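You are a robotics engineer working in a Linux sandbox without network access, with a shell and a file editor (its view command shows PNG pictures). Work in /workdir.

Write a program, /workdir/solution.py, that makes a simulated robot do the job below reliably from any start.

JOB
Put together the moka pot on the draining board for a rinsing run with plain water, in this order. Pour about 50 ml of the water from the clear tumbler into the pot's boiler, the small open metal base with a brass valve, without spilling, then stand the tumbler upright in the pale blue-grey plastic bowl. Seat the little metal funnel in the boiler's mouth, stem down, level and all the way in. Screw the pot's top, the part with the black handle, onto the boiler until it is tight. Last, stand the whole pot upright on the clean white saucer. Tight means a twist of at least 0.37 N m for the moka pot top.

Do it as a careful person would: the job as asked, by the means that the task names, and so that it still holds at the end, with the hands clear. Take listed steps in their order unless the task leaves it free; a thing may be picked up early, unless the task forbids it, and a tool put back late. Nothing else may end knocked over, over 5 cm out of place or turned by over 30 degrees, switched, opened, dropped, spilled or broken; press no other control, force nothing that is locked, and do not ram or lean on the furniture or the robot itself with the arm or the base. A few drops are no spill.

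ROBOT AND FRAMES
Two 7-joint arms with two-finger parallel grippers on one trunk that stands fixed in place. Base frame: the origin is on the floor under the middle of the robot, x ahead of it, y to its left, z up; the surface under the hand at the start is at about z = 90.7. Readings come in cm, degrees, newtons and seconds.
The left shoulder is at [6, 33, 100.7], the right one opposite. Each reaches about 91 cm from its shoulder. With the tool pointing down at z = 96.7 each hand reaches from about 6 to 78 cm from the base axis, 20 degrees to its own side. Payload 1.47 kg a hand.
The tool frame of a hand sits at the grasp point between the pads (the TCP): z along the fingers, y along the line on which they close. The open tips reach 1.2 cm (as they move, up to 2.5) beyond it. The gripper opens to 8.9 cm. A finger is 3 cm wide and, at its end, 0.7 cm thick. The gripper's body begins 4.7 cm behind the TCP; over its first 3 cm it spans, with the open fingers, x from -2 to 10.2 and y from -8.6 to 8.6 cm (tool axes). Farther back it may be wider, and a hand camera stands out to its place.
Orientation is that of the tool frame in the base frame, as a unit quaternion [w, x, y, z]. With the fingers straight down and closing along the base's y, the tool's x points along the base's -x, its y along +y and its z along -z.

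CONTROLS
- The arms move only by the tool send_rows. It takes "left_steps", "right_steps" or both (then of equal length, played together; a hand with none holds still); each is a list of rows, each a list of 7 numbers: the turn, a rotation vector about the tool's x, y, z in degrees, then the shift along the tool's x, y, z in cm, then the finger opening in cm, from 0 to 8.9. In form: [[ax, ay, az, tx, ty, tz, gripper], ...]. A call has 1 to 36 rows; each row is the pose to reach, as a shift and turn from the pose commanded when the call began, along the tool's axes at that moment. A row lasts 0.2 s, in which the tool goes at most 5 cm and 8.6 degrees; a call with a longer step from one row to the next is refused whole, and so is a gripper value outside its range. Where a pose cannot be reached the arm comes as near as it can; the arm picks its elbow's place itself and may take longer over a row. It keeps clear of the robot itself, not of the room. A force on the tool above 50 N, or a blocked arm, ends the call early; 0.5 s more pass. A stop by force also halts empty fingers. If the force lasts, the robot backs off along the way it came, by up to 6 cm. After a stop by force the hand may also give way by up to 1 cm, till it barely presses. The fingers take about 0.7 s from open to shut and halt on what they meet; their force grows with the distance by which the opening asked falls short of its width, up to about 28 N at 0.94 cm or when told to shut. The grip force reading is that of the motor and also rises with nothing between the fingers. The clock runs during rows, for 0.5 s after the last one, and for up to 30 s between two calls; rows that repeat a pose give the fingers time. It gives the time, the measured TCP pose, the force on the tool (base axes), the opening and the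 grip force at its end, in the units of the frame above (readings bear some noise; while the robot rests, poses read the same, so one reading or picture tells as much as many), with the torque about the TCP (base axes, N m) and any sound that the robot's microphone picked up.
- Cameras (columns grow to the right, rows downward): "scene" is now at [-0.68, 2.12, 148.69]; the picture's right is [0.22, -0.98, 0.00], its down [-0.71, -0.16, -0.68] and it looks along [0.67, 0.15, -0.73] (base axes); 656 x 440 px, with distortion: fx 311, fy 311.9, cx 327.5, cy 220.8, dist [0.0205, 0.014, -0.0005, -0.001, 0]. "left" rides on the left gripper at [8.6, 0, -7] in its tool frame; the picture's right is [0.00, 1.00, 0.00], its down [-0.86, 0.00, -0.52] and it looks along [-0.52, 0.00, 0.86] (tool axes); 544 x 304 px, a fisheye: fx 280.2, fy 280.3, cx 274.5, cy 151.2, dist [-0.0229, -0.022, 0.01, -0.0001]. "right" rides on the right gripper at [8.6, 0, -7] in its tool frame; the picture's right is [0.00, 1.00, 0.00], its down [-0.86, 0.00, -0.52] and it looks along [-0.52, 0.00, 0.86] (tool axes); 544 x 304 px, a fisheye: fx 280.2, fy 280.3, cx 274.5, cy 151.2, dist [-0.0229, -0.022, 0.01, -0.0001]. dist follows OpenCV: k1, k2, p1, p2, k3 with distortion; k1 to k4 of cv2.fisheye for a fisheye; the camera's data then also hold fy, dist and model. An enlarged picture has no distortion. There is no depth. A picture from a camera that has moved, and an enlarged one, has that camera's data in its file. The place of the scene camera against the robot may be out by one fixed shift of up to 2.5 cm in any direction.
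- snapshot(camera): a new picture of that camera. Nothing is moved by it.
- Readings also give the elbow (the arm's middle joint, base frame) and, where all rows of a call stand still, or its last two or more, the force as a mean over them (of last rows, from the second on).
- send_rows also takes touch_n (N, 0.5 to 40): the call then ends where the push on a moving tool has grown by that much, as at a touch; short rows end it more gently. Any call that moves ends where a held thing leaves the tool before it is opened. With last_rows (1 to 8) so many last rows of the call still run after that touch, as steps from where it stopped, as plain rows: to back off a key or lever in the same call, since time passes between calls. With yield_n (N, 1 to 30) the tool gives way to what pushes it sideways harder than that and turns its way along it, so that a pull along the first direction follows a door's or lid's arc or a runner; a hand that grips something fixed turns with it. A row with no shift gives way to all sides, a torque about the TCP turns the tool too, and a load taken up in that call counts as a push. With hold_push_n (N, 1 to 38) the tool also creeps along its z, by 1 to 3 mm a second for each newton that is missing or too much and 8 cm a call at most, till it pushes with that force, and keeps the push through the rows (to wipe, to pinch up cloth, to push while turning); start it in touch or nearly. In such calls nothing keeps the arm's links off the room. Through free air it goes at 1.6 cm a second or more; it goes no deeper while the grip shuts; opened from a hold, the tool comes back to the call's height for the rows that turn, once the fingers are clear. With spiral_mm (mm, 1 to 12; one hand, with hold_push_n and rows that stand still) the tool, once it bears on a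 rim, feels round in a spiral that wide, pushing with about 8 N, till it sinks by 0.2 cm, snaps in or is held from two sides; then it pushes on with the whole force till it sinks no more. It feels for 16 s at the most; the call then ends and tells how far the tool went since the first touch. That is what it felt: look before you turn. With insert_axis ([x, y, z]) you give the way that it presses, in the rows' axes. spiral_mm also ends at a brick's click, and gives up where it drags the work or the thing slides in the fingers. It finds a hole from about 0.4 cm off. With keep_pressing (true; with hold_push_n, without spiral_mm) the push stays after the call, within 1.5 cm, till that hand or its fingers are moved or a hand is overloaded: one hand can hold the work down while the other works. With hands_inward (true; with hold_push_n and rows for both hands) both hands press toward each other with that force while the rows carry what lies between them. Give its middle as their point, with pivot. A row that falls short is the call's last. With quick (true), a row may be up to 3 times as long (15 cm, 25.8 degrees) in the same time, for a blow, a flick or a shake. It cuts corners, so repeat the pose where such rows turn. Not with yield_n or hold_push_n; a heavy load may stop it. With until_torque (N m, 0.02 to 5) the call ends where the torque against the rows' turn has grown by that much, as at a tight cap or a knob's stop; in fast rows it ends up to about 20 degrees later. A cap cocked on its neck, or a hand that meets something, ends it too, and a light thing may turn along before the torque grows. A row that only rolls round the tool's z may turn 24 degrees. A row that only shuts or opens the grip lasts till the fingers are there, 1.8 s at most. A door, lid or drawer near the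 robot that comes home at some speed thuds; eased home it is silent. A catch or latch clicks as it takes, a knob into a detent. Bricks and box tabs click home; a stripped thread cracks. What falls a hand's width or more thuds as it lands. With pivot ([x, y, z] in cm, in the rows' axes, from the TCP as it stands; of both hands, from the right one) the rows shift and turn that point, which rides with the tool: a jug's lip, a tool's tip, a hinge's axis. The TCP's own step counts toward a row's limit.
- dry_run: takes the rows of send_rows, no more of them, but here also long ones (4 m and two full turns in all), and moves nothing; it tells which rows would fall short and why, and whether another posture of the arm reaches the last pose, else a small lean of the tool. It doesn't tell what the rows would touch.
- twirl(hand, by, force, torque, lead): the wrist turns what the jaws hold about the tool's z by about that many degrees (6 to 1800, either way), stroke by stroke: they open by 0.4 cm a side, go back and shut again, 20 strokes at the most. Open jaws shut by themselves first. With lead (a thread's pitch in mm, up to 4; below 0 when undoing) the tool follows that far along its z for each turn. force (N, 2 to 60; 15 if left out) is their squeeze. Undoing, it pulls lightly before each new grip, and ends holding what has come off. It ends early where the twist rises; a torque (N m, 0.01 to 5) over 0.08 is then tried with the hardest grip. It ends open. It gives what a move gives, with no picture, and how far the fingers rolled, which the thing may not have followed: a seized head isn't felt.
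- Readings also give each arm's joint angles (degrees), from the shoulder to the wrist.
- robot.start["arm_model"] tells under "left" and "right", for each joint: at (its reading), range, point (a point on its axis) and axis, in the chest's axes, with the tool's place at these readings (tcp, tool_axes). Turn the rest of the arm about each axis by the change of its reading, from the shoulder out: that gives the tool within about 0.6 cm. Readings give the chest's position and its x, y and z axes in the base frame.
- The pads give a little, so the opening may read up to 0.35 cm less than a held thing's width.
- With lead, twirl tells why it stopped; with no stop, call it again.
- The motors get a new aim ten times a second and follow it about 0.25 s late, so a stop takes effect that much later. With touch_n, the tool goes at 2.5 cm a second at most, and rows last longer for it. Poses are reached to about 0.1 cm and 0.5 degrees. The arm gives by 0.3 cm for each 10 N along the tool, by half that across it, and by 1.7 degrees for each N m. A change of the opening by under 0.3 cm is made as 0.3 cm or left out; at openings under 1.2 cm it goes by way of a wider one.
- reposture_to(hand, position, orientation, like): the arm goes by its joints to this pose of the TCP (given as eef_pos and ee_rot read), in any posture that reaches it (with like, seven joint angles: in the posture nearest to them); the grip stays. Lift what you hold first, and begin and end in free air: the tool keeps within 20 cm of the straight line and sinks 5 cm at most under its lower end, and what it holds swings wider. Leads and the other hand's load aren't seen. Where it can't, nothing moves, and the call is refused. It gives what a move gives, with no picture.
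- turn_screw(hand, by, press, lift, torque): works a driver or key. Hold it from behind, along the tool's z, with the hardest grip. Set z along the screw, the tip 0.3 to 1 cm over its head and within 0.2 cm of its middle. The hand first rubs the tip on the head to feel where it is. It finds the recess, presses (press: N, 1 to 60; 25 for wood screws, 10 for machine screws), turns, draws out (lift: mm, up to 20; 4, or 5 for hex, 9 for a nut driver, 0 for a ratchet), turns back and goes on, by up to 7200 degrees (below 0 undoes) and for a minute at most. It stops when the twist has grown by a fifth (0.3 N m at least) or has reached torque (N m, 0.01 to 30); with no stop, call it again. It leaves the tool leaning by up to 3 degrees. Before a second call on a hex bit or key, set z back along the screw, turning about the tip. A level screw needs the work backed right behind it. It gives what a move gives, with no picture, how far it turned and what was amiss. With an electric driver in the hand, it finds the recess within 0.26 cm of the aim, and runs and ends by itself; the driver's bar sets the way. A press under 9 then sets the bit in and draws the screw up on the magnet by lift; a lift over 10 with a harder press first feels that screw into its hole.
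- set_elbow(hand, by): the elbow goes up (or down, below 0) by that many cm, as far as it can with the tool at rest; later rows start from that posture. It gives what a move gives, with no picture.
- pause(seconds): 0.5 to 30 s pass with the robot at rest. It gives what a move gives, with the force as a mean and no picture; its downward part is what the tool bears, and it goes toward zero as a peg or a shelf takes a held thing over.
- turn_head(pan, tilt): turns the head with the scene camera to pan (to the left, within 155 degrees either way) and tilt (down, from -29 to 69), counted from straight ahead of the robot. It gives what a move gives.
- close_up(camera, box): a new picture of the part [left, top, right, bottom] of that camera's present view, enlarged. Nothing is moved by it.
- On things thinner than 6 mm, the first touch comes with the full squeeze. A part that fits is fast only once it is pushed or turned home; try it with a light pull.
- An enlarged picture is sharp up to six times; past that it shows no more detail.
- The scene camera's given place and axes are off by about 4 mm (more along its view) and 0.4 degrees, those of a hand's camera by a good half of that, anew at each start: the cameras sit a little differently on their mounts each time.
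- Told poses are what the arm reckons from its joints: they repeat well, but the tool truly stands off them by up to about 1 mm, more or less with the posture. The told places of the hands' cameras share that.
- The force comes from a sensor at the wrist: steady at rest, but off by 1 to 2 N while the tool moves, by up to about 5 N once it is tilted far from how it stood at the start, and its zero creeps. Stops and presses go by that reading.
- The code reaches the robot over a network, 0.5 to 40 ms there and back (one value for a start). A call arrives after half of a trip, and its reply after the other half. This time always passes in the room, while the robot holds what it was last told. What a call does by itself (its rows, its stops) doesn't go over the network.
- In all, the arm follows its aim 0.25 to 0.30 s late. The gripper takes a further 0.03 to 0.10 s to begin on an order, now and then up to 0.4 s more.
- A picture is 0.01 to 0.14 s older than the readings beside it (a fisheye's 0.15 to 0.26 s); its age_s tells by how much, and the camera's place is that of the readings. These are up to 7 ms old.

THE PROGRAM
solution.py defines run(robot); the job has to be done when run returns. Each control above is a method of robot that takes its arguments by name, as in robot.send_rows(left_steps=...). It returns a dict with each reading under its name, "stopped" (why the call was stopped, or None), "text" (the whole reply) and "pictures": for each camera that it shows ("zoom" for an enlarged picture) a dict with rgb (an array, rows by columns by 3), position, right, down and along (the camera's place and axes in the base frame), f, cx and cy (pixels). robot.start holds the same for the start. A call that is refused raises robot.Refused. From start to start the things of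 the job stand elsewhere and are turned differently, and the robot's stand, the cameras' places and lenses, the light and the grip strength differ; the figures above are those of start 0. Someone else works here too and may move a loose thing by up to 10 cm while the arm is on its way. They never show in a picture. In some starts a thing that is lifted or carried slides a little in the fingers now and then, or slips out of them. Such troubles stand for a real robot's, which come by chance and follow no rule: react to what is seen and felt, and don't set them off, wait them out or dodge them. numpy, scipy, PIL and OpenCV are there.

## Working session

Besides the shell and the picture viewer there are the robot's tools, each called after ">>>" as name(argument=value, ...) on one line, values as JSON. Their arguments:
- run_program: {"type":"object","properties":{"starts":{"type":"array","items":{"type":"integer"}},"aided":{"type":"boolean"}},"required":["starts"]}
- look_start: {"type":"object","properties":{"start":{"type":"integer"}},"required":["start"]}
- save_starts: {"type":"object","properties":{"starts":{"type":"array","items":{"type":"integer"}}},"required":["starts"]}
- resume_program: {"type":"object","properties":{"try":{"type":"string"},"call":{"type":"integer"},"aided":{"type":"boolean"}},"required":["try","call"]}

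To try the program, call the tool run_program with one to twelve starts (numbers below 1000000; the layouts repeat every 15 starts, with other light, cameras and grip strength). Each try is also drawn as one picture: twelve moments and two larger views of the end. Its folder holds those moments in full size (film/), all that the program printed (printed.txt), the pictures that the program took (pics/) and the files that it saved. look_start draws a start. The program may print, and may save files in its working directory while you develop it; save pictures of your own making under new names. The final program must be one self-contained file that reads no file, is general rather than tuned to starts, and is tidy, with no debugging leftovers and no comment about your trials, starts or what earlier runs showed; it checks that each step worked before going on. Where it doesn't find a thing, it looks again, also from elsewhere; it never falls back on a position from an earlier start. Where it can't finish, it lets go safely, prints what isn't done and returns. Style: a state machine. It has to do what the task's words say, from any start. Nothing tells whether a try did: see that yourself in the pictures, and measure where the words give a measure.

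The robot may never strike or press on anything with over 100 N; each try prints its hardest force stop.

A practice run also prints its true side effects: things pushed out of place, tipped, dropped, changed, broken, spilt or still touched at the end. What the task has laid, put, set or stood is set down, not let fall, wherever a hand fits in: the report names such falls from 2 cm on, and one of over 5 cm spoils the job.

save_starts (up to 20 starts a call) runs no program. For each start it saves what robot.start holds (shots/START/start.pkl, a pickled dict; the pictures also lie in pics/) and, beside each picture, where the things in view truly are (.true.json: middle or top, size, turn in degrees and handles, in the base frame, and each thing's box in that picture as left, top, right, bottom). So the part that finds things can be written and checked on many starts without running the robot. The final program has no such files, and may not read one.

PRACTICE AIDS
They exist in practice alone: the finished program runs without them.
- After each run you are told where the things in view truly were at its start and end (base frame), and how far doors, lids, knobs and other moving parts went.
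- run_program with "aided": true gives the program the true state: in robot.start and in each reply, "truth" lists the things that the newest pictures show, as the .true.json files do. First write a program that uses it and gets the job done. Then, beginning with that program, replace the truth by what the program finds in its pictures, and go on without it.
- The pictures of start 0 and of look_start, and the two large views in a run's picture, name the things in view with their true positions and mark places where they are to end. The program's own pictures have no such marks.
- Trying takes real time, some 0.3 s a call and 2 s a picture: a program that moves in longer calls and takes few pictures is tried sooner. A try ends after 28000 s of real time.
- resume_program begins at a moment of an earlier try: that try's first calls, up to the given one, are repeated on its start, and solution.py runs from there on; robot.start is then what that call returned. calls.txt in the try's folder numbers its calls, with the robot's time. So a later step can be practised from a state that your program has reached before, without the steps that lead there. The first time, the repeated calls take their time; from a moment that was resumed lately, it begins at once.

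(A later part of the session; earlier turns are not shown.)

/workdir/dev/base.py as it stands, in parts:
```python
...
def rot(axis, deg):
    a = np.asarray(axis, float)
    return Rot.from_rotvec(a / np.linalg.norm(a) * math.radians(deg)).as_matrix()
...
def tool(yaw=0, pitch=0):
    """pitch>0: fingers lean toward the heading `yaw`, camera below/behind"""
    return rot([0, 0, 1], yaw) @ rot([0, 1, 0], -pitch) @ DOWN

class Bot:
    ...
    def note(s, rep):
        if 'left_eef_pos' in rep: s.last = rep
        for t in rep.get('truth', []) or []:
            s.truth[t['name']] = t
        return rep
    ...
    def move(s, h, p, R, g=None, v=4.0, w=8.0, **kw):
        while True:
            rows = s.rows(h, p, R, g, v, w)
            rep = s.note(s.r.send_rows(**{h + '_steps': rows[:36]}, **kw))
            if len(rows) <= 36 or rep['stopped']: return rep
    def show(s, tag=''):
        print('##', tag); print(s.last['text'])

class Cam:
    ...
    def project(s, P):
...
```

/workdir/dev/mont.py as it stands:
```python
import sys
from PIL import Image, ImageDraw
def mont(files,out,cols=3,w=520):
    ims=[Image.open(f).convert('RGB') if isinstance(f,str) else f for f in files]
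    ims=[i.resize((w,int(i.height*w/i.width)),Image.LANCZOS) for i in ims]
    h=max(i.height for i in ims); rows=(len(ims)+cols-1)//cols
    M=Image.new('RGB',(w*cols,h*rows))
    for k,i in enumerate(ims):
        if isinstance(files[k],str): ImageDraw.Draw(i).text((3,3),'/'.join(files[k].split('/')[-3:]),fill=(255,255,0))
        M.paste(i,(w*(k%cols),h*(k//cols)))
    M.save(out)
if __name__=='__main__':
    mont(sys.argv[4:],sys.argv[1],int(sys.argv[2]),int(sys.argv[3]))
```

View /tmp/a.png

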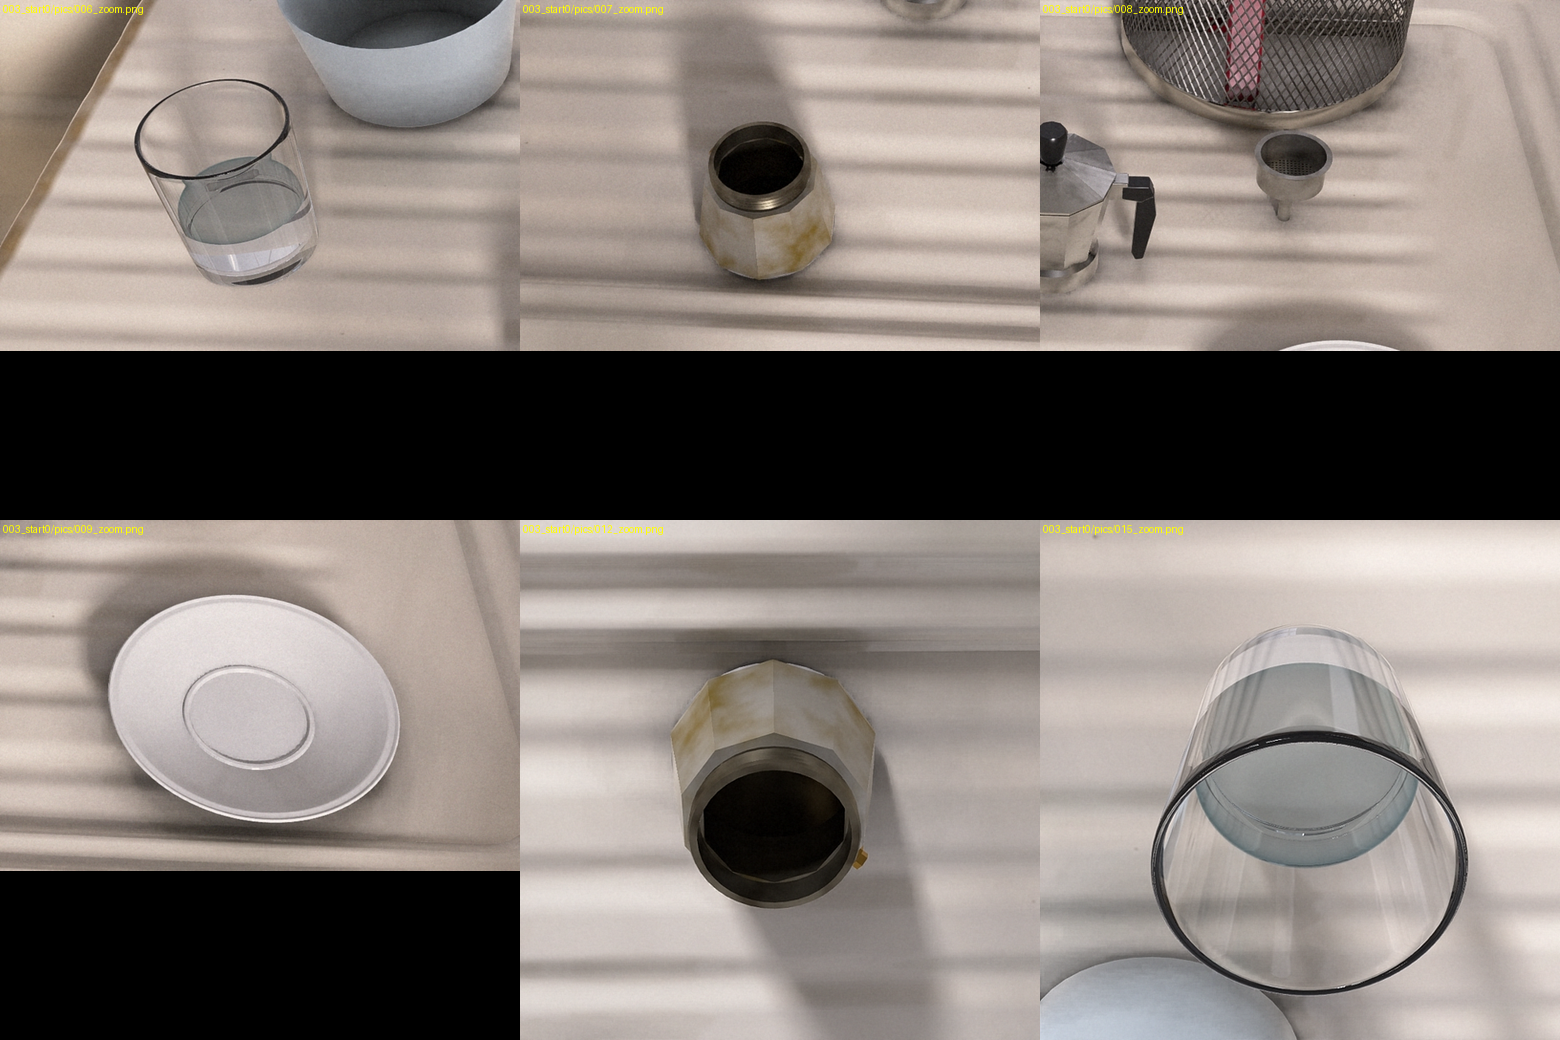

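View /tmp/b.png

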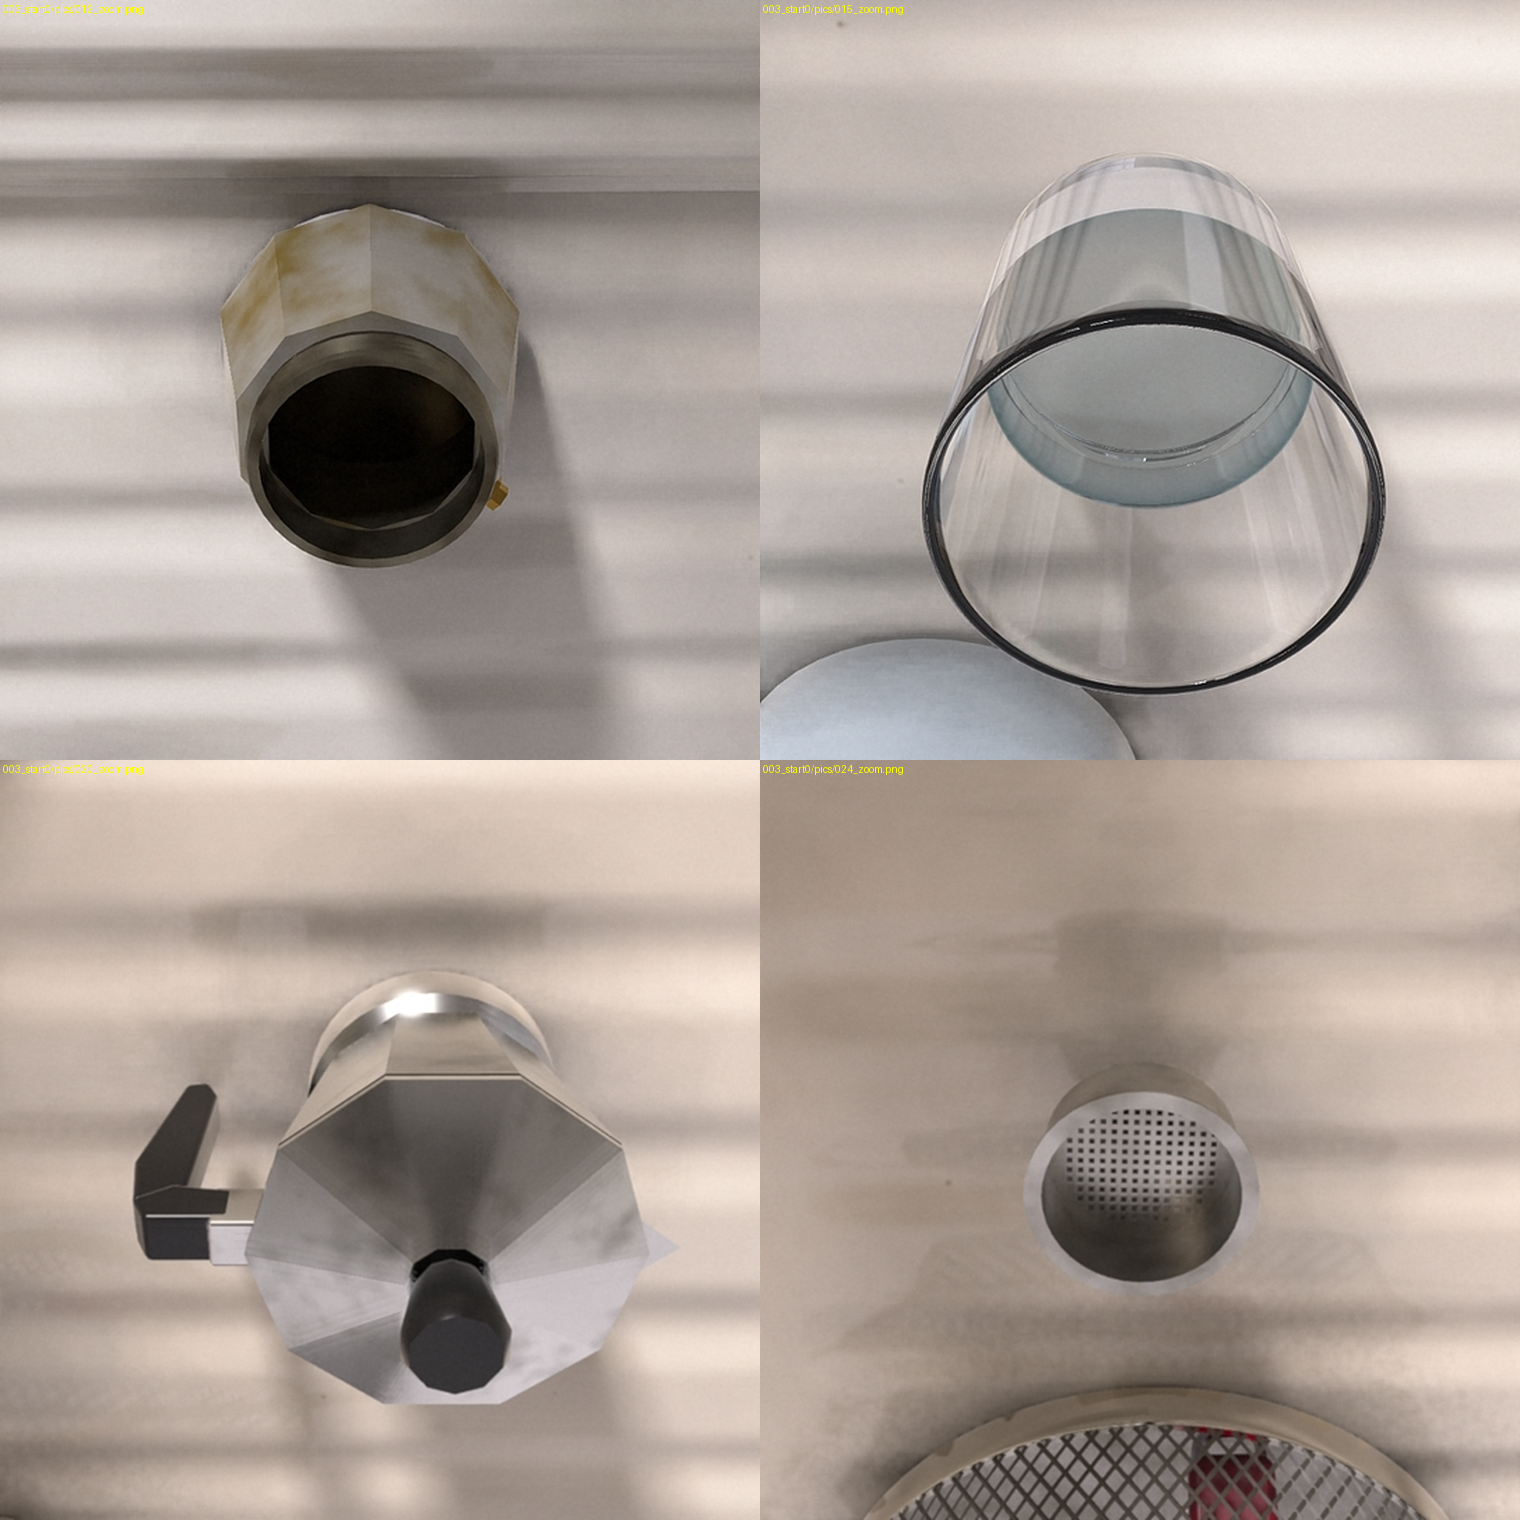

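```bash
cd /workdir && cat >> dev/base.py <<'EOF'

CAM_AT = np.array([8.6, 0, -7.])
def zoom(b, camera, P, half):
    """close-up round the world point P; half = half size in px of the plain picture"""
    rep = b.note(b.r.snapshot(camera=camera))
    cx, cy = Cam(rep['pictures'][camera]).project(P)
    z = b.r.close_up(camera=camera, box=[cx-half, cy-half, cx+half, cy+half])
    return Cam(z['pictures']['zoom'])
EOF
cat > dev/e2.py <<'EOF'
def run(robot):
    b = Bot(robot)
    T = dict(b.truth)
    b.move('left', [25, 45, 130], tool(0))
    b.move('right', [25, -45, 130], tool(0))
    def side(h, name, yaw, dist=20, zc=99., pitch=50, half=70):
        c = np.array(T[name]['centre'])
        R = tool(yaw, pitch)
        d = np.array([math.cos(math.radians(yaw)), math.sin(math.radians(yaw)), 0])
        cp = c - d * dist; cp[2] = zc
        p = cp - R @ CAM_AT
        b.move(h, p + [0, 0, 12], R); b.move(h, p, R); b.show(name)
        robot.pause(seconds=.5)
        zoom(b, h, c, half)
        b.move(h, p + [0, 0, 15], R)
    side('right', 'moka pot boiler', 60, dist=19)
    side('right', 'moka pot top', 10, dist=22, half=85)
    side('right', 'moka pot funnel', 20, dist=19, half=55)
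    b.move('right', [25, -45, 130], tool(0))
    side('left', 'tumbler', -10, dist=22, half=85)
    # the gripper, seen by the scene camera from several sides
    robot.turn_head(pan=0, tilt=30)
    for yaw in (0, 90, 180):
        b.move('left', [50, 5, 118], tool(yaw*.5)); b.move('left', [50, 5, 118], tool(yaw)); b.show('grip')
        robot.pause(seconds=.5)
        zoom(b, 'scene', [50, 5, 127], 90)
    b.move('left', [50, 5, 118], tool(180), g=6); b.show('grip')
    robot.pause(seconds=.5)
    zoom(b, 'scene', [50, 5, 127], 90)
    zoom(b, 'left', [50, 5, 118], 140)
    b.move('left', [50, 5, 118], tool(180), g=0); b.show('grip')
    robot.pause(seconds=.5)
    zoom(b, 'scene', [50, 5, 127], 90)
    zoom(b, 'left', [50, 5, 118], 140)
EOF
cat dev/base.py dev/e2.py > solution.py
```

```text
(no output)
```

>>> run_program(starts=[0], aided=true)

```text
start 0: the program crashed; ended at 53 s after 49 calls; force stops 0; side effects: none; picture: runs/004_start0/film.png
truly, at the start (base frame, cm): tumbler middle [54.1, 30.7, 95.0], turned -146.0 degrees; moka pot boiler middle [42.8, 10.3, 93.3], turned 144.0 degrees; moka pot funnel middle [65.7, -11.3, 93.2], turned -2.0 degrees; moka boiler top [42.8, 10.2, 90.9], turned 144.0 degrees; saucer middle [45.9, -13.5, 91.7], turned -151.0 degrees; moka pot lid middle [61.0, 3.1, 98.3], turned to -0.0 degrees (shut 0.0, open 110.0); moka pot top middle [61.0, 1.8, 94.0], turned -90.0 degrees
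truly, at the end (base frame, cm): tumbler middle [54.1, 30.7, 95.0], turned -146.0 degrees; moka pot boiler middle [42.8, 10.3, 93.3], turned 144.0 degrees; suds bowl top [70.3, 24.6, 90.8], turned 112.0 degrees; moka pot funnel middle [65.7, -11.3, 93.2], turned -2.0 degrees; moka boiler top [42.8, 10.2, 90.9], turned 144.0 degrees; saucer middle [45.9, -13.5, 91.7], turned -151.0 degrees; moka pot lid middle [61.0, 3.1, 98.3], turned to -0.0 degrees (shut 0.0, open 110.0); moka pot top middle [61.0, 1.8, 94.0], turned -90.0 degrees; small plastic bowl middle [70.3, 24.6, 94.2], turned 112.0 degrees; mesh basket middle [80.0, -10.9, 98.3], turned -90.0 degrees; splatter screen middle [87.6, -8.7, 112.4], turned -90.0 degrees
truly, parts that move: moka pot lid turns from 0 (shut) to 110 (open) degrees: -0 at the start, -0 to -0 on the way, -0 at the end; dishwasher start key slides from 0 (shut) to 2 (open) mm: -0 at the start, -0 to -0 on the way, -0 at the end; dishwasher programme dial turns from 0 (shut) to 180 (open) degrees: 0 at the start, 0 to 0 on the way, 0 at the end; dishwasher power key slides from 0 (shut) to 2 (open) mm: -0 at the start, -0 to -0 on the way, -0 at the end; thirteenth curtain ring slides from 0 (shut) to 552 (open) mm: -0 at the start, -0 to -0 on the way, -0 at the end; twelfth curtain ring slides from 0 (shut) to 509 (open) mm: 0 at the start, 0 to 0 on the way, 0 at the end; eleventh curtain ring slides from 0 (shut) to 471 (open) mm: -0 at the start, -0 to -0 on the way, -0 at the end; tenth curtain ring slides from 0 (shut) to 397 (open) mm: -0 at the start, -0 to -0 on the way, -0 at the end
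w a turn about the tool's z of: [100.0, -260.0]
chest position: [0.01, 0.0, 100.69]
chest axes: [[1.0, 0.0, 0.0001], [0.0, 1.0, 0.0], [-0.0001, 0.0, 1.0]]
head pan, tilt: [0.0, 29.9]
## grip
time_s: 49.4
left_eef_pos: [50.07, 5.02, 118.04]
left_ee_rot: [0.0, 1.0, -0.002, -0.001]
left_contact_force: [-0.3, -0.4, 0.5]
left_torque: [0.06, -0.05, 0.0]
left_opening: 8.88
left_grip_force: 0.0
left_joint angles: [77.6, 42.5, -96.1, 57.8, 49.0, 117.1, 6.8]
left_elbow: [15.29, 15.19, 122.71]
right_eef_pos: [25.07, -45.01, 129.98]
right_ee_rot: [0.0, 0.0, 1.0, 0.002]
right_contact_force: [0.1, 0.0, 0.5]
right_torque: [0.01, 0.03, -0.01]
right_opening: 8.88
right_grip_force: 0.0
right_joint angles: [65.3, -46.6, -27.1, 79.3, -30.5, 139.6, -158.4]
right_elbow: [0.6, -50.4, 124.19]
left joints allow a turn about the tool's z of: [190.0, -170.0]
chest position: [0.01, 0.0, 100.69]
chest axes: [[1.0, 0.0, 0.0], [0.0, 1.0, 0.0], [0.0, 0.0, 1.0]]
head pan, tilt: [0.0, 29.9]
## grip
time_s: 51.7
left_eef_pos: [50.06, 5.02, 118.04]
left_ee_rot: [0.001, 1.0, -0.003, -0.001]
left_contact_force: [-0.3, -0.1, 0.5]
left_torque: [0.02, -0.06, -0.01]
left_opening: 6.0
left_grip_force: 0.0
left_joint angles: [77.6, 42.5, -96.0, 57.8, 49.0, 117.1, 6.7]
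left_elbow: [15.29, 15.19, 122.71]
right_eef_pos: [25.06, -45.01, 129.98]
right_ee_rot: [0.0, 0.0, 1.0, 0.002]
right_contact_force: [0.0, 0.0, 0.0]
right_torque: [0.0, 0.02, -0.01]
right_opening: 8.88
right_grip_force: 0.0
right_joint angles: [65.3, -46.6, -27.1, 79.3, -30.5, 139.6, -158.4]
right_elbow: [0.6, -50.4, 124.19]
left joints allow a turn about the tool's z of: [190.0, -170.0]
chest position: [0.01, 0.0, 100.69]
chest axes: [[1.0, 0.0, 0.0], [0.0, 1.0, 0.0], [0.0, 0.0, 1.0]]
head pan, tilt: [0.0, 29.9]
Traceback (most recent call last):
  File "solution.py", line 107, in run
    zoom(b, 'left', [50, 5, 118], 140)
    ~~~~^^^^^^^^^^^^^^^^^^^^^^^^^^^^^^
  File "solution.py", line 76, in zoom
    z = b.r.close_up(camera=camera, box=[cx-half, cy-half, cx+half, cy+half])
Refused: 387.09398867097843 is not a number from 0 to 304
```

```bash
cd /workdir; python3 dev/mont.py /tmp/a.png 2 760 $(ls runs/004_start0/pics/*zoom.png | head -4);python3 dev/mont.py /tmp/b.png 2 760 $(ls runs/004_start0/pics/*zoom.png | tail -4); ls runs/004_start0/pics/*zoom.png; grep -E "##|contact_force|joint angles|ee_rot" runs/004_start0/printed.txt
```

```text
runs/004_start0/pics/008_zoom.png
runs/004_start0/pics/016_zoom.png
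runs/004_start0/pics/023_zoom.png
runs/004_start0/pics/031_zoom.png
runs/004_start0/pics/039_zoom.png
runs/004_start0/pics/044_zoom.png
runs/004_start0/pics/049_zoom.png
runs/004_start0/pics/053_zoom.png
## moka pot boiler
left_ee_rot: [0.001, 0.0, 1.0, -0.001]
left_contact_force: [-0.2, -0.3, 0.3]
left_joint angles: [62.6, -45.6, -27.3, 79.5, -29.8, 138.7, -160.5]
right_ee_rot: [0.365, -0.453, 0.786, 0.211]
right_contact_force: [-1.6, -1.9, 0.2]
right_joint angles: [94.9, -27.2, -57.0, 148.6, -53.9, 1.3, -155.1]
## moka pot top
left_ee_rot: [0.001, 0.0, 1.0, 0.0]
left_contact_force: [-0.3, -0.4, 0.5]
left_joint angles: [62.6, -45.6, -27.3, 79.5, -29.8, 138.7, -160.5]
right_ee_rot: [0.421, -0.076, 0.903, 0.035]
right_contact_force: [-0.4, -1.6, 0.9]
right_joint angles: [69.4, -6.7, -28.2, 131.1, -73.2, 27.2, -89.6]
## moka pot funnel
left_ee_rot: [0.001, 0.0, 1.0, -0.001]
left_contact_force: [-0.1, -0.1, 0.3]
left_joint angles: [62.6, -45.6, -27.3, 79.5, -29.8, 138.7, -160.5]
right_ee_rot: [0.419, -0.155, 0.892, 0.07]
right_contact_force: [-1.3, -1.8, 0.6]
right_joint angles: [68.2, -6.9, -56.6, 134.9, -65.5, -2.3, -124.1]
## tumbler
left_ee_rot: [0.424, 0.081, 0.901, -0.036]
left_contact_force: [-0.7, 0.6, -0.7]
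left_joint angles: [56.8, -91.6, -56.6, 165.4, -88.5, 58.7, -139.5]
right_ee_rot: [0.001, 0.0, 1.0, 0.002]
right_contact_force: [-0.2, 0.0, 0.1]
right_joint angles: [65.3, -46.6, -27.1, 79.3, -30.5, 139.6, -158.4]
## grip
left_ee_rot: [0.001, 0.002, 1.0, 0.002]
left_contact_force: [-0.4, -0.1, -0.1]
left_joint angles: [74.4, 26.2, -66.0, 60.4, 24.7, 106.6, -161.9]
right_ee_rot: [0.0, 0.0, 1.0, 0.002]
right_contact_force: [-0.1, 0.2, -0.1]
right_joint angles: [65.3, -46.6, -27.1, 79.3, -30.5, 139.6, -158.4]
## grip
left_ee_rot: [-0.001, 0.708, -0.706, 0.001]
left_contact_force: [-0.5, -0.3, 0.2]
left_joint angles: [78.7, 33.5, -81.8, 59.9, 35.6, 110.4, -77.3]
right_ee_rot: [0.0, 0.0, 1.0, 0.002]
right_contact_force: [-0.2, 0.1, 0.2]
right_joint angles: [65.3, -46.6, -27.1, 79.3, -30.5, 139.6, -158.4]
## grip
left_ee_rot: [0.0, 1.0, -0.002, -0.001]
left_contact_force: [-0.3, -0.4, 0.5]
left_joint angles: [77.6, 42.5, -96.1, 57.8, 49.0, 117.1, 6.8]
right_ee_rot: [0.0, 0.0, 1.0, 0.002]
right_contact_force: [0.1, 0.0, 0.5]
right_joint angles: [65.3, -46.6, -27.1, 79.3, -30.5, 139.6, -158.4]
## grip
left_ee_rot: [0.001, 1.0, -0.003, -0.001]
left_contact_force: [-0.3, -0.1, 0.5]
left_joint angles: [77.6, 42.5, -96.0, 57.8, 49.0, 117.1, 6.7]
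right_ee_rot: [0.0, 0.0, 1.0, 0.002]
right_contact_force: [0.0, 0.0, 0.0]
right_joint angles: [65.3, -46.6, -27.1, 79.3, -30.5, 139.6, -158.4]
```

View /tmp/a.png

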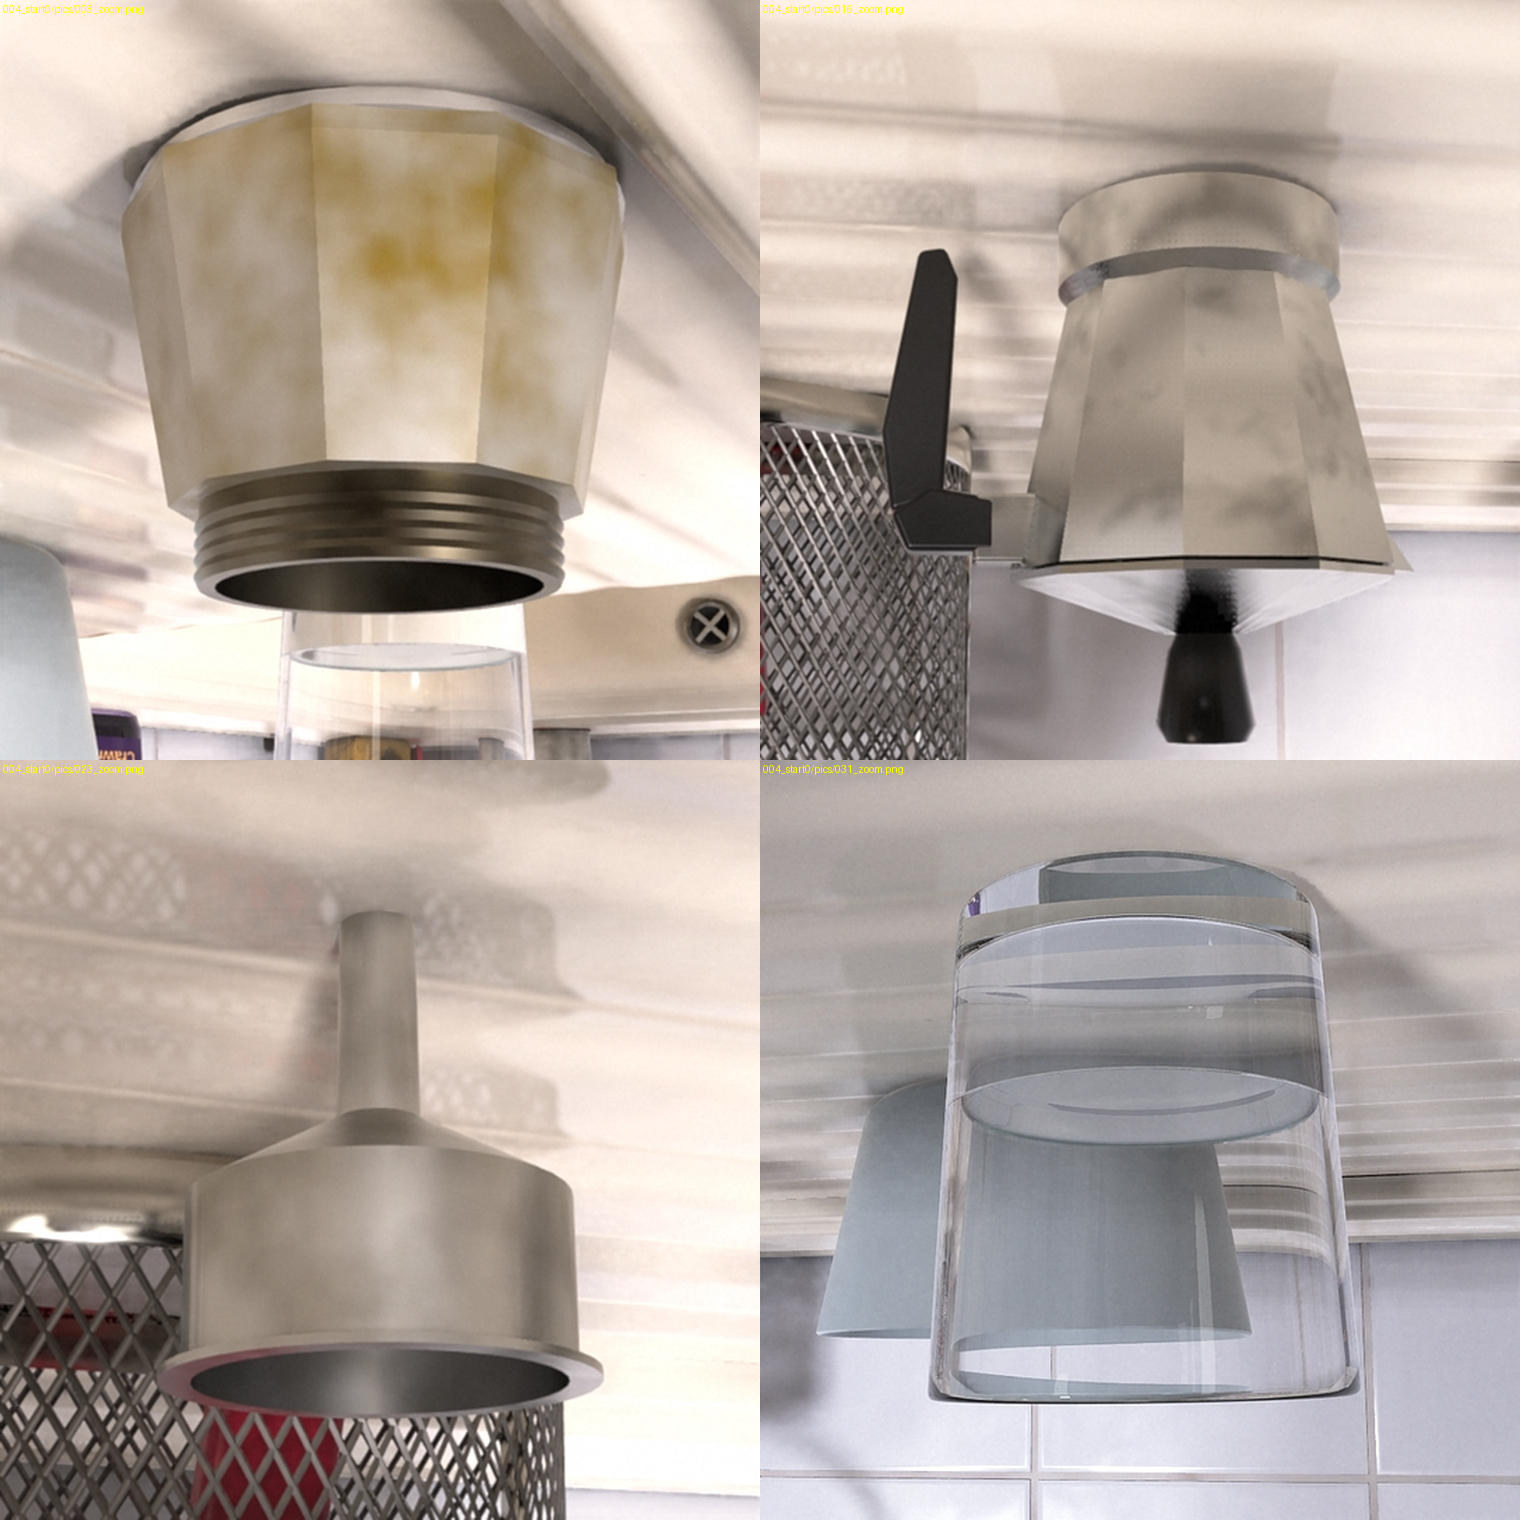

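View /tmp/b.png

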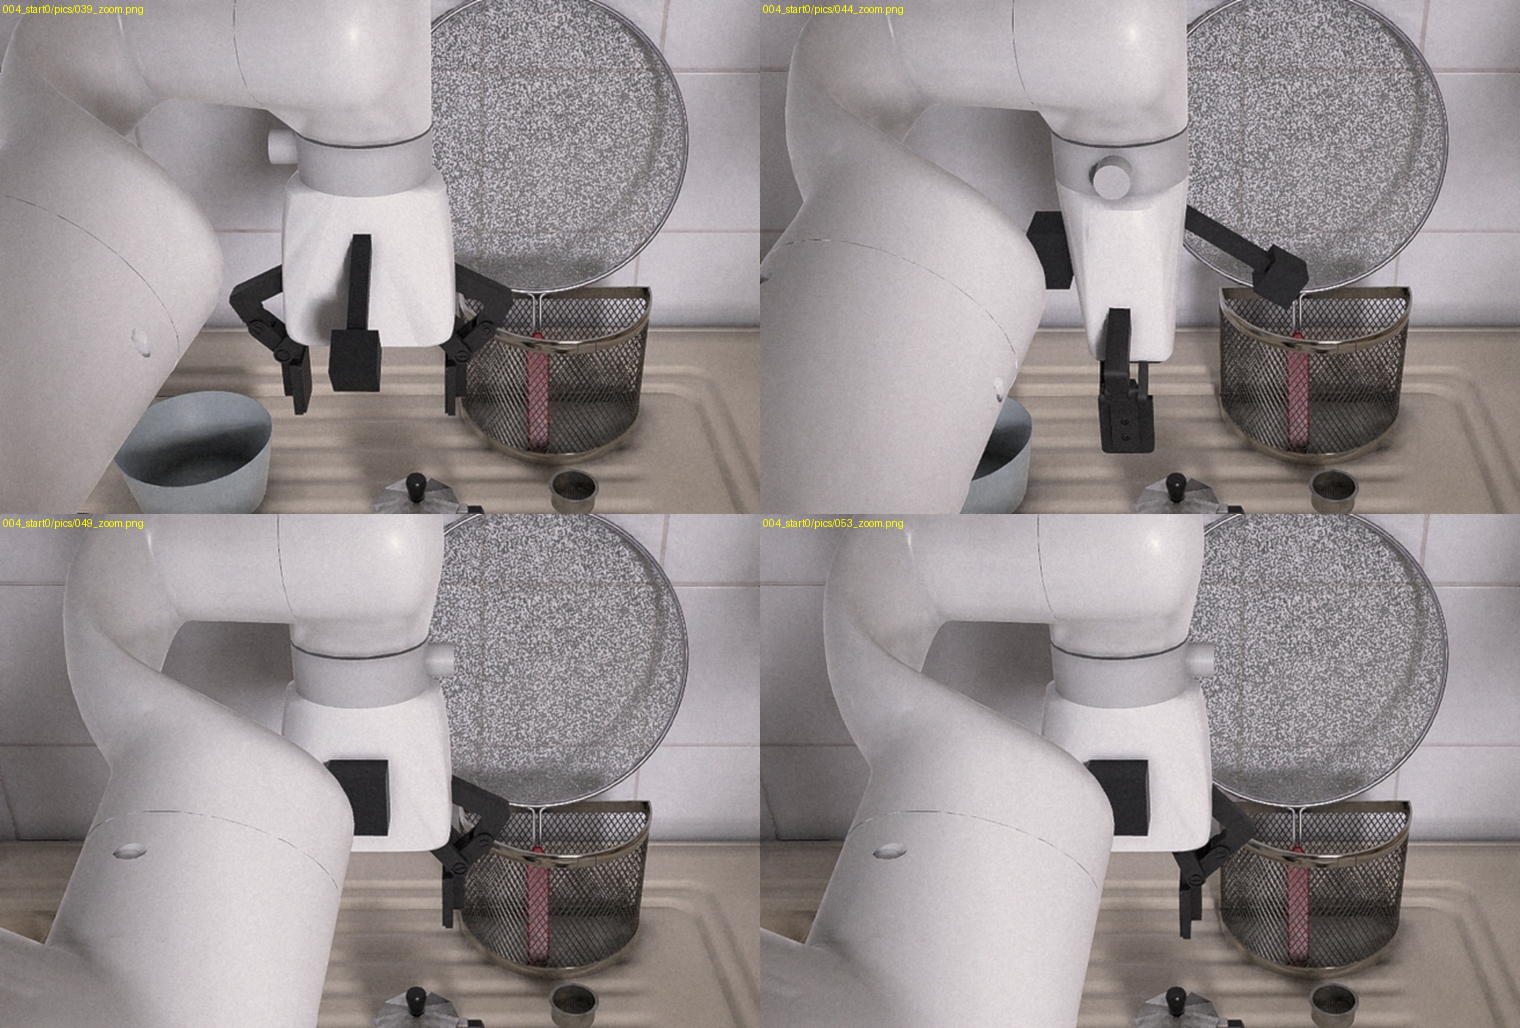

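```bash
cd /workdir && cat >> dev/base.py <<'EOF'

def ray(cam, uv):
    uv = np.asarray(uv, float)
    a = (uv[..., 0] - cam.cx) / cam.fx; b = (uv[..., 1] - cam.cy) / cam.fy
    assert cam.model is None
    d = np.stack([a, b, np.ones_like(a)], -1) @ cam.R
    return d / np.linalg.norm(d, axis=-1, keepdims=True)
EOF
cat > dev/u.py <<'EOF'
import sys, json, glob, os
sys.path.insert(0,'/workdir/dev')
from base import *
from PIL import Image
def load(f):
    f=f.replace('.png','').replace('.json','')
    p=json.load(open(f+'.json')); p['rgb']=np.array(Image.open(f+'.png').convert('RGB')); return p
def sil(cam,uL,uR,axis):
    out=[]
    for uv in (uL,uR):
        d=ray(cam,uv); o=cam.pos; t=((np.array(axis)-o[:2])@d[:2])/(d[:2]@d[:2]); P=o+t*d
        s=d[0]*(P[1]-axis[1])-d[1]*(P[0]-axis[0]); out.append((s/np.linalg.norm(d[:2]),P[2]))
    return 'r=%.3f off=%.2f z=%.2f %.2f'%(abs(out[0][0]-out[1][0])/2,(out[0][0]+out[1][0])/2,out[0][1],out[1][1])
def front(cam,uv,axis,r):
    d=ray(cam,uv); o=cam.pos; a=d[:2]@d[:2]; e=o[:2]-axis; bq=e@d[:2]; c=e@e-r*r
    s=np.sqrt(bq*bq-a*c); return [round(float(o[2]+d[2]*t),2) for t in ((-bq-s)/a,(-bq+s)/a)]
EOF
python3 - <<'EOF'
import sys; sys.path.insert(0,'/workdir/dev')
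from u import *
k=544/760
def S(c,a,b,ax,o=(0,0)): return sil(c,(np.array(a)-o)*k,(np.array(b)-o)*k,ax)
def F(c,a,ax,r,o=(0,0)): return front(c,(np.array(a)-o)*k,np.array(ax),r)
c=Cam(load('runs/004_start0/pics/008_zoom')); ax=(42.8,10.25)
print('boiler base',S(c,(122,215),(624,245),ax)); print('shoulder',S(c,(167,510),(584,510),ax)); print('thread',S(c,(193,545),(566,545),ax)); print('rim',S(c,(196,582),(563,580),ax)); print('inner',S(c,(216,583),(545,583),ax))
print('rim near/far',F(c,(380,557),ax,2.45),F(c,(380,611),ax,2.45),'shoulder',F(c,(327,461),ax,2.85),'base',F(c,(312,103),ax,3.5),F(c,(380,87),ax,3.4))
o=(760,0);c=Cam(load('runs/004_start0/pics/016_zoom')); ax=(61.0,3.1)
print('top skirt',S(c,(1058,222),(1338,222),ax,o),S(c,(1058,290),(1340,290),ax,o),'waist',S(c,(1068,310),(1328,310),ax,o),'rim',S(c,(1018,568),(1396,568),ax,o),'knob',S(c,(1157,722),(1254,722),ax,o),S(c,(1175,635),(1235,635),ax,o),S(c,(1168,742),(1246,742),ax,o))
print('handle',S(c,(884,440),(1200,440),ax,o),S(c,(922,250),(950,250),ax,o),S(c,(906,548),(990,548),ax,o), 'skirt front',F(c,(1198,172),ax,2.75,o),F(c,(1198,247),ax,2.75,o),F(c,(1198,556),ax,3.4,o),F(c,(1198,570),ax,3.4,o))
o=(0,760);c=Cam(load('runs/004_start0/pics/023_zoom')); ax=(65.7,-11.3)
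print('funnel stem',S(c,(341,920),(413,920),ax,o),S(c,(338,1115),(420,1115),ax,o),'cup',S(c,(186,1200),(573,1195),ax,o),S(c,(182,1350),(579,1345),ax,o),'flange',S(c,(157,1377),(605,1372),ax,o),'inner',S(c,(192,1380),(570,1378),ax,o),F(c,(380,1335),ax,2.3,o),F(c,(380,1345),ax,2.3,o),F(c,(380,1417),ax,2.3,o))
o=(760,760);c=Cam(load('runs/004_start0/pics/031_zoom')); ax=(54.1,30.7)
print('tumbler',S(c,(957,920),(1316,915),ax,o),S(c,(944,1105),(1335,1100),ax,o),S(c,(929,1390),(1360,1385),ax,o),'water',F(c,(1140,1066),ax,3.6,o),F(c,(1140,1143),ax,3.5,o),'bottom',F(c,(1140,916),ax,3.4,o),F(c,(1140,851),ax,3.4,o))
EOF
```

```text
boiler base r=3.521 off=-0.09 z=90.91 91.27
shoulder r=2.848 off=-0.05 z=95.00 94.97
thread r=2.544 off=0.01 z=95.46 95.44
rim r=2.493 off=0.01 z=95.96 95.92
inner r=2.238 off=0.02 z=95.96 95.95
rim near/far [96.01, 95.09] [96.66, 95.94] shoulder [94.92, 93.49] base [90.71, 87.08] [90.49, 86.72]
top skirt r=2.832 off=-0.11 z=90.49 90.58 r=2.825 off=-0.10 z=91.92 91.99 waist r=2.601 off=-0.12 z=92.32 92.38 rim r=3.624 off=0.01 z=97.49 97.51 knob r=0.923 off=-0.01 z=100.40 100.38 r=0.578 off=-0.00 z=98.75 98.75 r=0.740 off=0.02 z=100.77 100.76
handle r=3.053 off=-3.13 z=95.19 94.92 r=0.268 off=-5.33 z=91.40 91.32 r=0.779 off=-4.93 z=97.18 97.12 skirt front [90.52, 88.13] [91.93, 89.94] [97.5, 96.95] [97.73, 97.26]
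funnel stem r=0.396 off=-0.03 z=90.52 90.51 r=0.443 off=0.01 z=92.74 92.74 cup r=2.065 off=0.02 z=93.75 93.68 r=2.093 off=0.03 z=95.37 95.30 flange r=2.352 off=0.04 z=95.67 95.60 inner r=1.989 off=0.04 z=95.69 95.65 [95.62, 94.69] [95.71, 94.82] [96.39, 95.68]
tumbler r=3.519 off=-0.03 z=90.64 90.58 r=3.734 off=0.00 z=94.31 94.26 r=3.962 off=0.06 z=99.59 99.54 water [94.34, 92.49] [95.6, 94.28] bottom [91.7, 89.01] [90.55, 87.43]
```

```bash
cd /workdir && cat >> dev/base.py <<'EOF'

def aim(psi, p=0.):
    """tool x heads to psi; p>0 leans the fingers toward psi (camera on top)"""
    return rot([0, 0, 1], psi) @ rot([0, 1, 0], -p) @ np.diag([1., -1., -1.])
def hdg(psi): return np.array([math.cos(math.radians(psi)), math.sin(math.radians(psi)), 0.])
UP = np.array([0, 0, 1.])
def path_rows(b, h, poses, g=None):
    p0, R0 = b.pose(h); g = b.grip[h] if g is None else g; b.grip[h] = g
    return [[*map(float, np.degrees(Rot.from_matrix(R0.T @ R).as_rotvec())), *map(float, R0.T @ (p - p0)), float(g)] for p, R in poses]
def play(b, h, poses, g=None, **kw):
    for i in range(0, len(poses), 36):
        rep = b.note(b.r.send_rows(**{h + '_steps': path_rows(b, h, poses[i:i + 36], g)}, **kw))
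        if rep['stopped']: break
    return rep
def brief(b, h, tag=''):
    r = b.last
    print(tag, 't', r['time_s'], r[h + '_eef_pos'], 'F', r.get(h + '_mean force', r[h + '_contact_force']), 'T', r[h + '_torque'], 'w', r[h + '_opening'], r[h + '_grip_force'], 'q', r[h + '_joint angles'], r['stopped'], [k + ':' + str(v) for k, v in r.items() if 'sound' in k])
def grip(b, h, g, n=1):
    b.grip[h] = g
    return b.note(b.r.send_rows(**{h + '_steps': [[0, 0, 0, 0, 0, 0, g]] * n}))
def zbox(b, camera, box):
    return Cam(b.note(b.r.close_up(camera=camera, box=box))['pictures']['zoom'])
EOF
cat > dev/e3.py <<'EOF'
def run(robot):
    b = Bot(robot)
    T = dict(b.truth)
    b.move('right', [25, -45, 130], tool(0))
    tu = np.array(T['tumbler']['centre']); bo = np.array(T['moka pot boiler']['centre'])
    rim = T['tumbler']['foot_top_z'][1]; bo[2] = T['moka pot boiler']['foot_top_z'][1]
    P = 35; D = 2.5
    g = np.array([tu[0], tu[1], rim - D])
    b.move('left', g + [0, 0, 20], aim(270, 0))
    R = aim(330, P)
    b.move('left', g + [0, 0, 12], R); brief(b, 'left')
    robot.pause(seconds=.5); robot.snapshot(camera='left')
    b.move('left', g, R, v=1.5); brief(b, 'left', 'at grasp')
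    b.note(robot.pause(seconds=2)); brief(b, 'left', 'zero')
    robot.snapshot(camera='left')
    grip(b, 'left', 0, 3); brief(b, 'left', 'gripped')
    b.move('left', g + [0, 0, 10], R, v=1.5)
    b.note(robot.pause(seconds=2)); brief(b, 'left', 'lifted')
    robot.snapshot(camera='left'); zbox(b, 'left', [140, 20, 410, 300])
    psi = 250
    d = hdg(psi)
    lip_t = np.array([D * math.sin(math.radians(P)) + 3.96 * math.cos(math.radians(P)), 0, -D * math.cos(math.radians(P)) + 3.96 * math.sin(math.radians(P))])
    def pose(th, h):
        R = aim(psi, P - th)
        return bo - d * 0.7 + UP * h - R @ lip_t, R
    b.move('left', *pose(0, 12), v=2, w=5); brief(b, 'left', 'over')
    b.note(robot.pause(seconds=2)); brief(b, 'left', 'over')
    def hh(th): return max(1.5, 1.0 + 1.8 / math.tan(math.radians(max(th, 5) + 3)), 9.2 * math.cos(math.radians(th)) - 4)
    play(b, 'left', [pose(t, min(12, hh(t))) for t in np.arange(2, 47, 2)]); brief(b, 'left', 'tilt')
    th = 46
    while th < 70:
        play(b, 'left', [pose(t, hh(t)) for t in np.arange(th + .5, th + 3.1, .5)]); th += 3
        robot.snapshot(camera='left')
        rep = b.note(robot.pause(seconds=2)); brief(b, 'left', 'th %d' % th)
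        if th > 58: print(rep['text'])
        rep = b.note(robot.snapshot(camera='scene')); print([t for t in rep['truth'] if t['name'] in ('tumbler', 'moka pot boiler', 'moka boiler')])
    play(b, 'left', [pose(t, min(12, hh(t))) for t in np.arange(th - 2, -.1, -2)])
    b.move('left', *pose(0, 12), v=2, w=5)
    b.note(robot.pause(seconds=2)); brief(b, 'left', 'back')
    robot.snapshot(camera='left'); zbox(b, 'left', [140, 20, 410, 300])
    bw = np.array([70.3, 24.6, 90.8 + 9.2 - D])
    R = aim(350, P)
    b.move('left', bw + [0, 0, 12], R, v=2, w=5); brief(b, 'left')
    robot.snapshot(camera='left')
    b.move('left', bw + [0, 0, 2], R, v=2, w=5); brief(b, 'left')
    b.move('left', bw + [0, 0, -1], R, v=.2, touch_n=2); brief(b, 'left', 'touch'); print(b.last['text'])
    grip(b, 'left', 8.9, 2)
    b.move('left', bw + [0, 0, 14], R, v=2); brief(b, 'left')
    robot.snapshot(camera='left')
    b.move('left', [bo[0]-3, bo[1], 108], aim(360, 30))
    zoom(b, 'left', bo, 70)
EOF
cat dev/base.py dev/e3.py > solution.py
```

```text
(no output)
```

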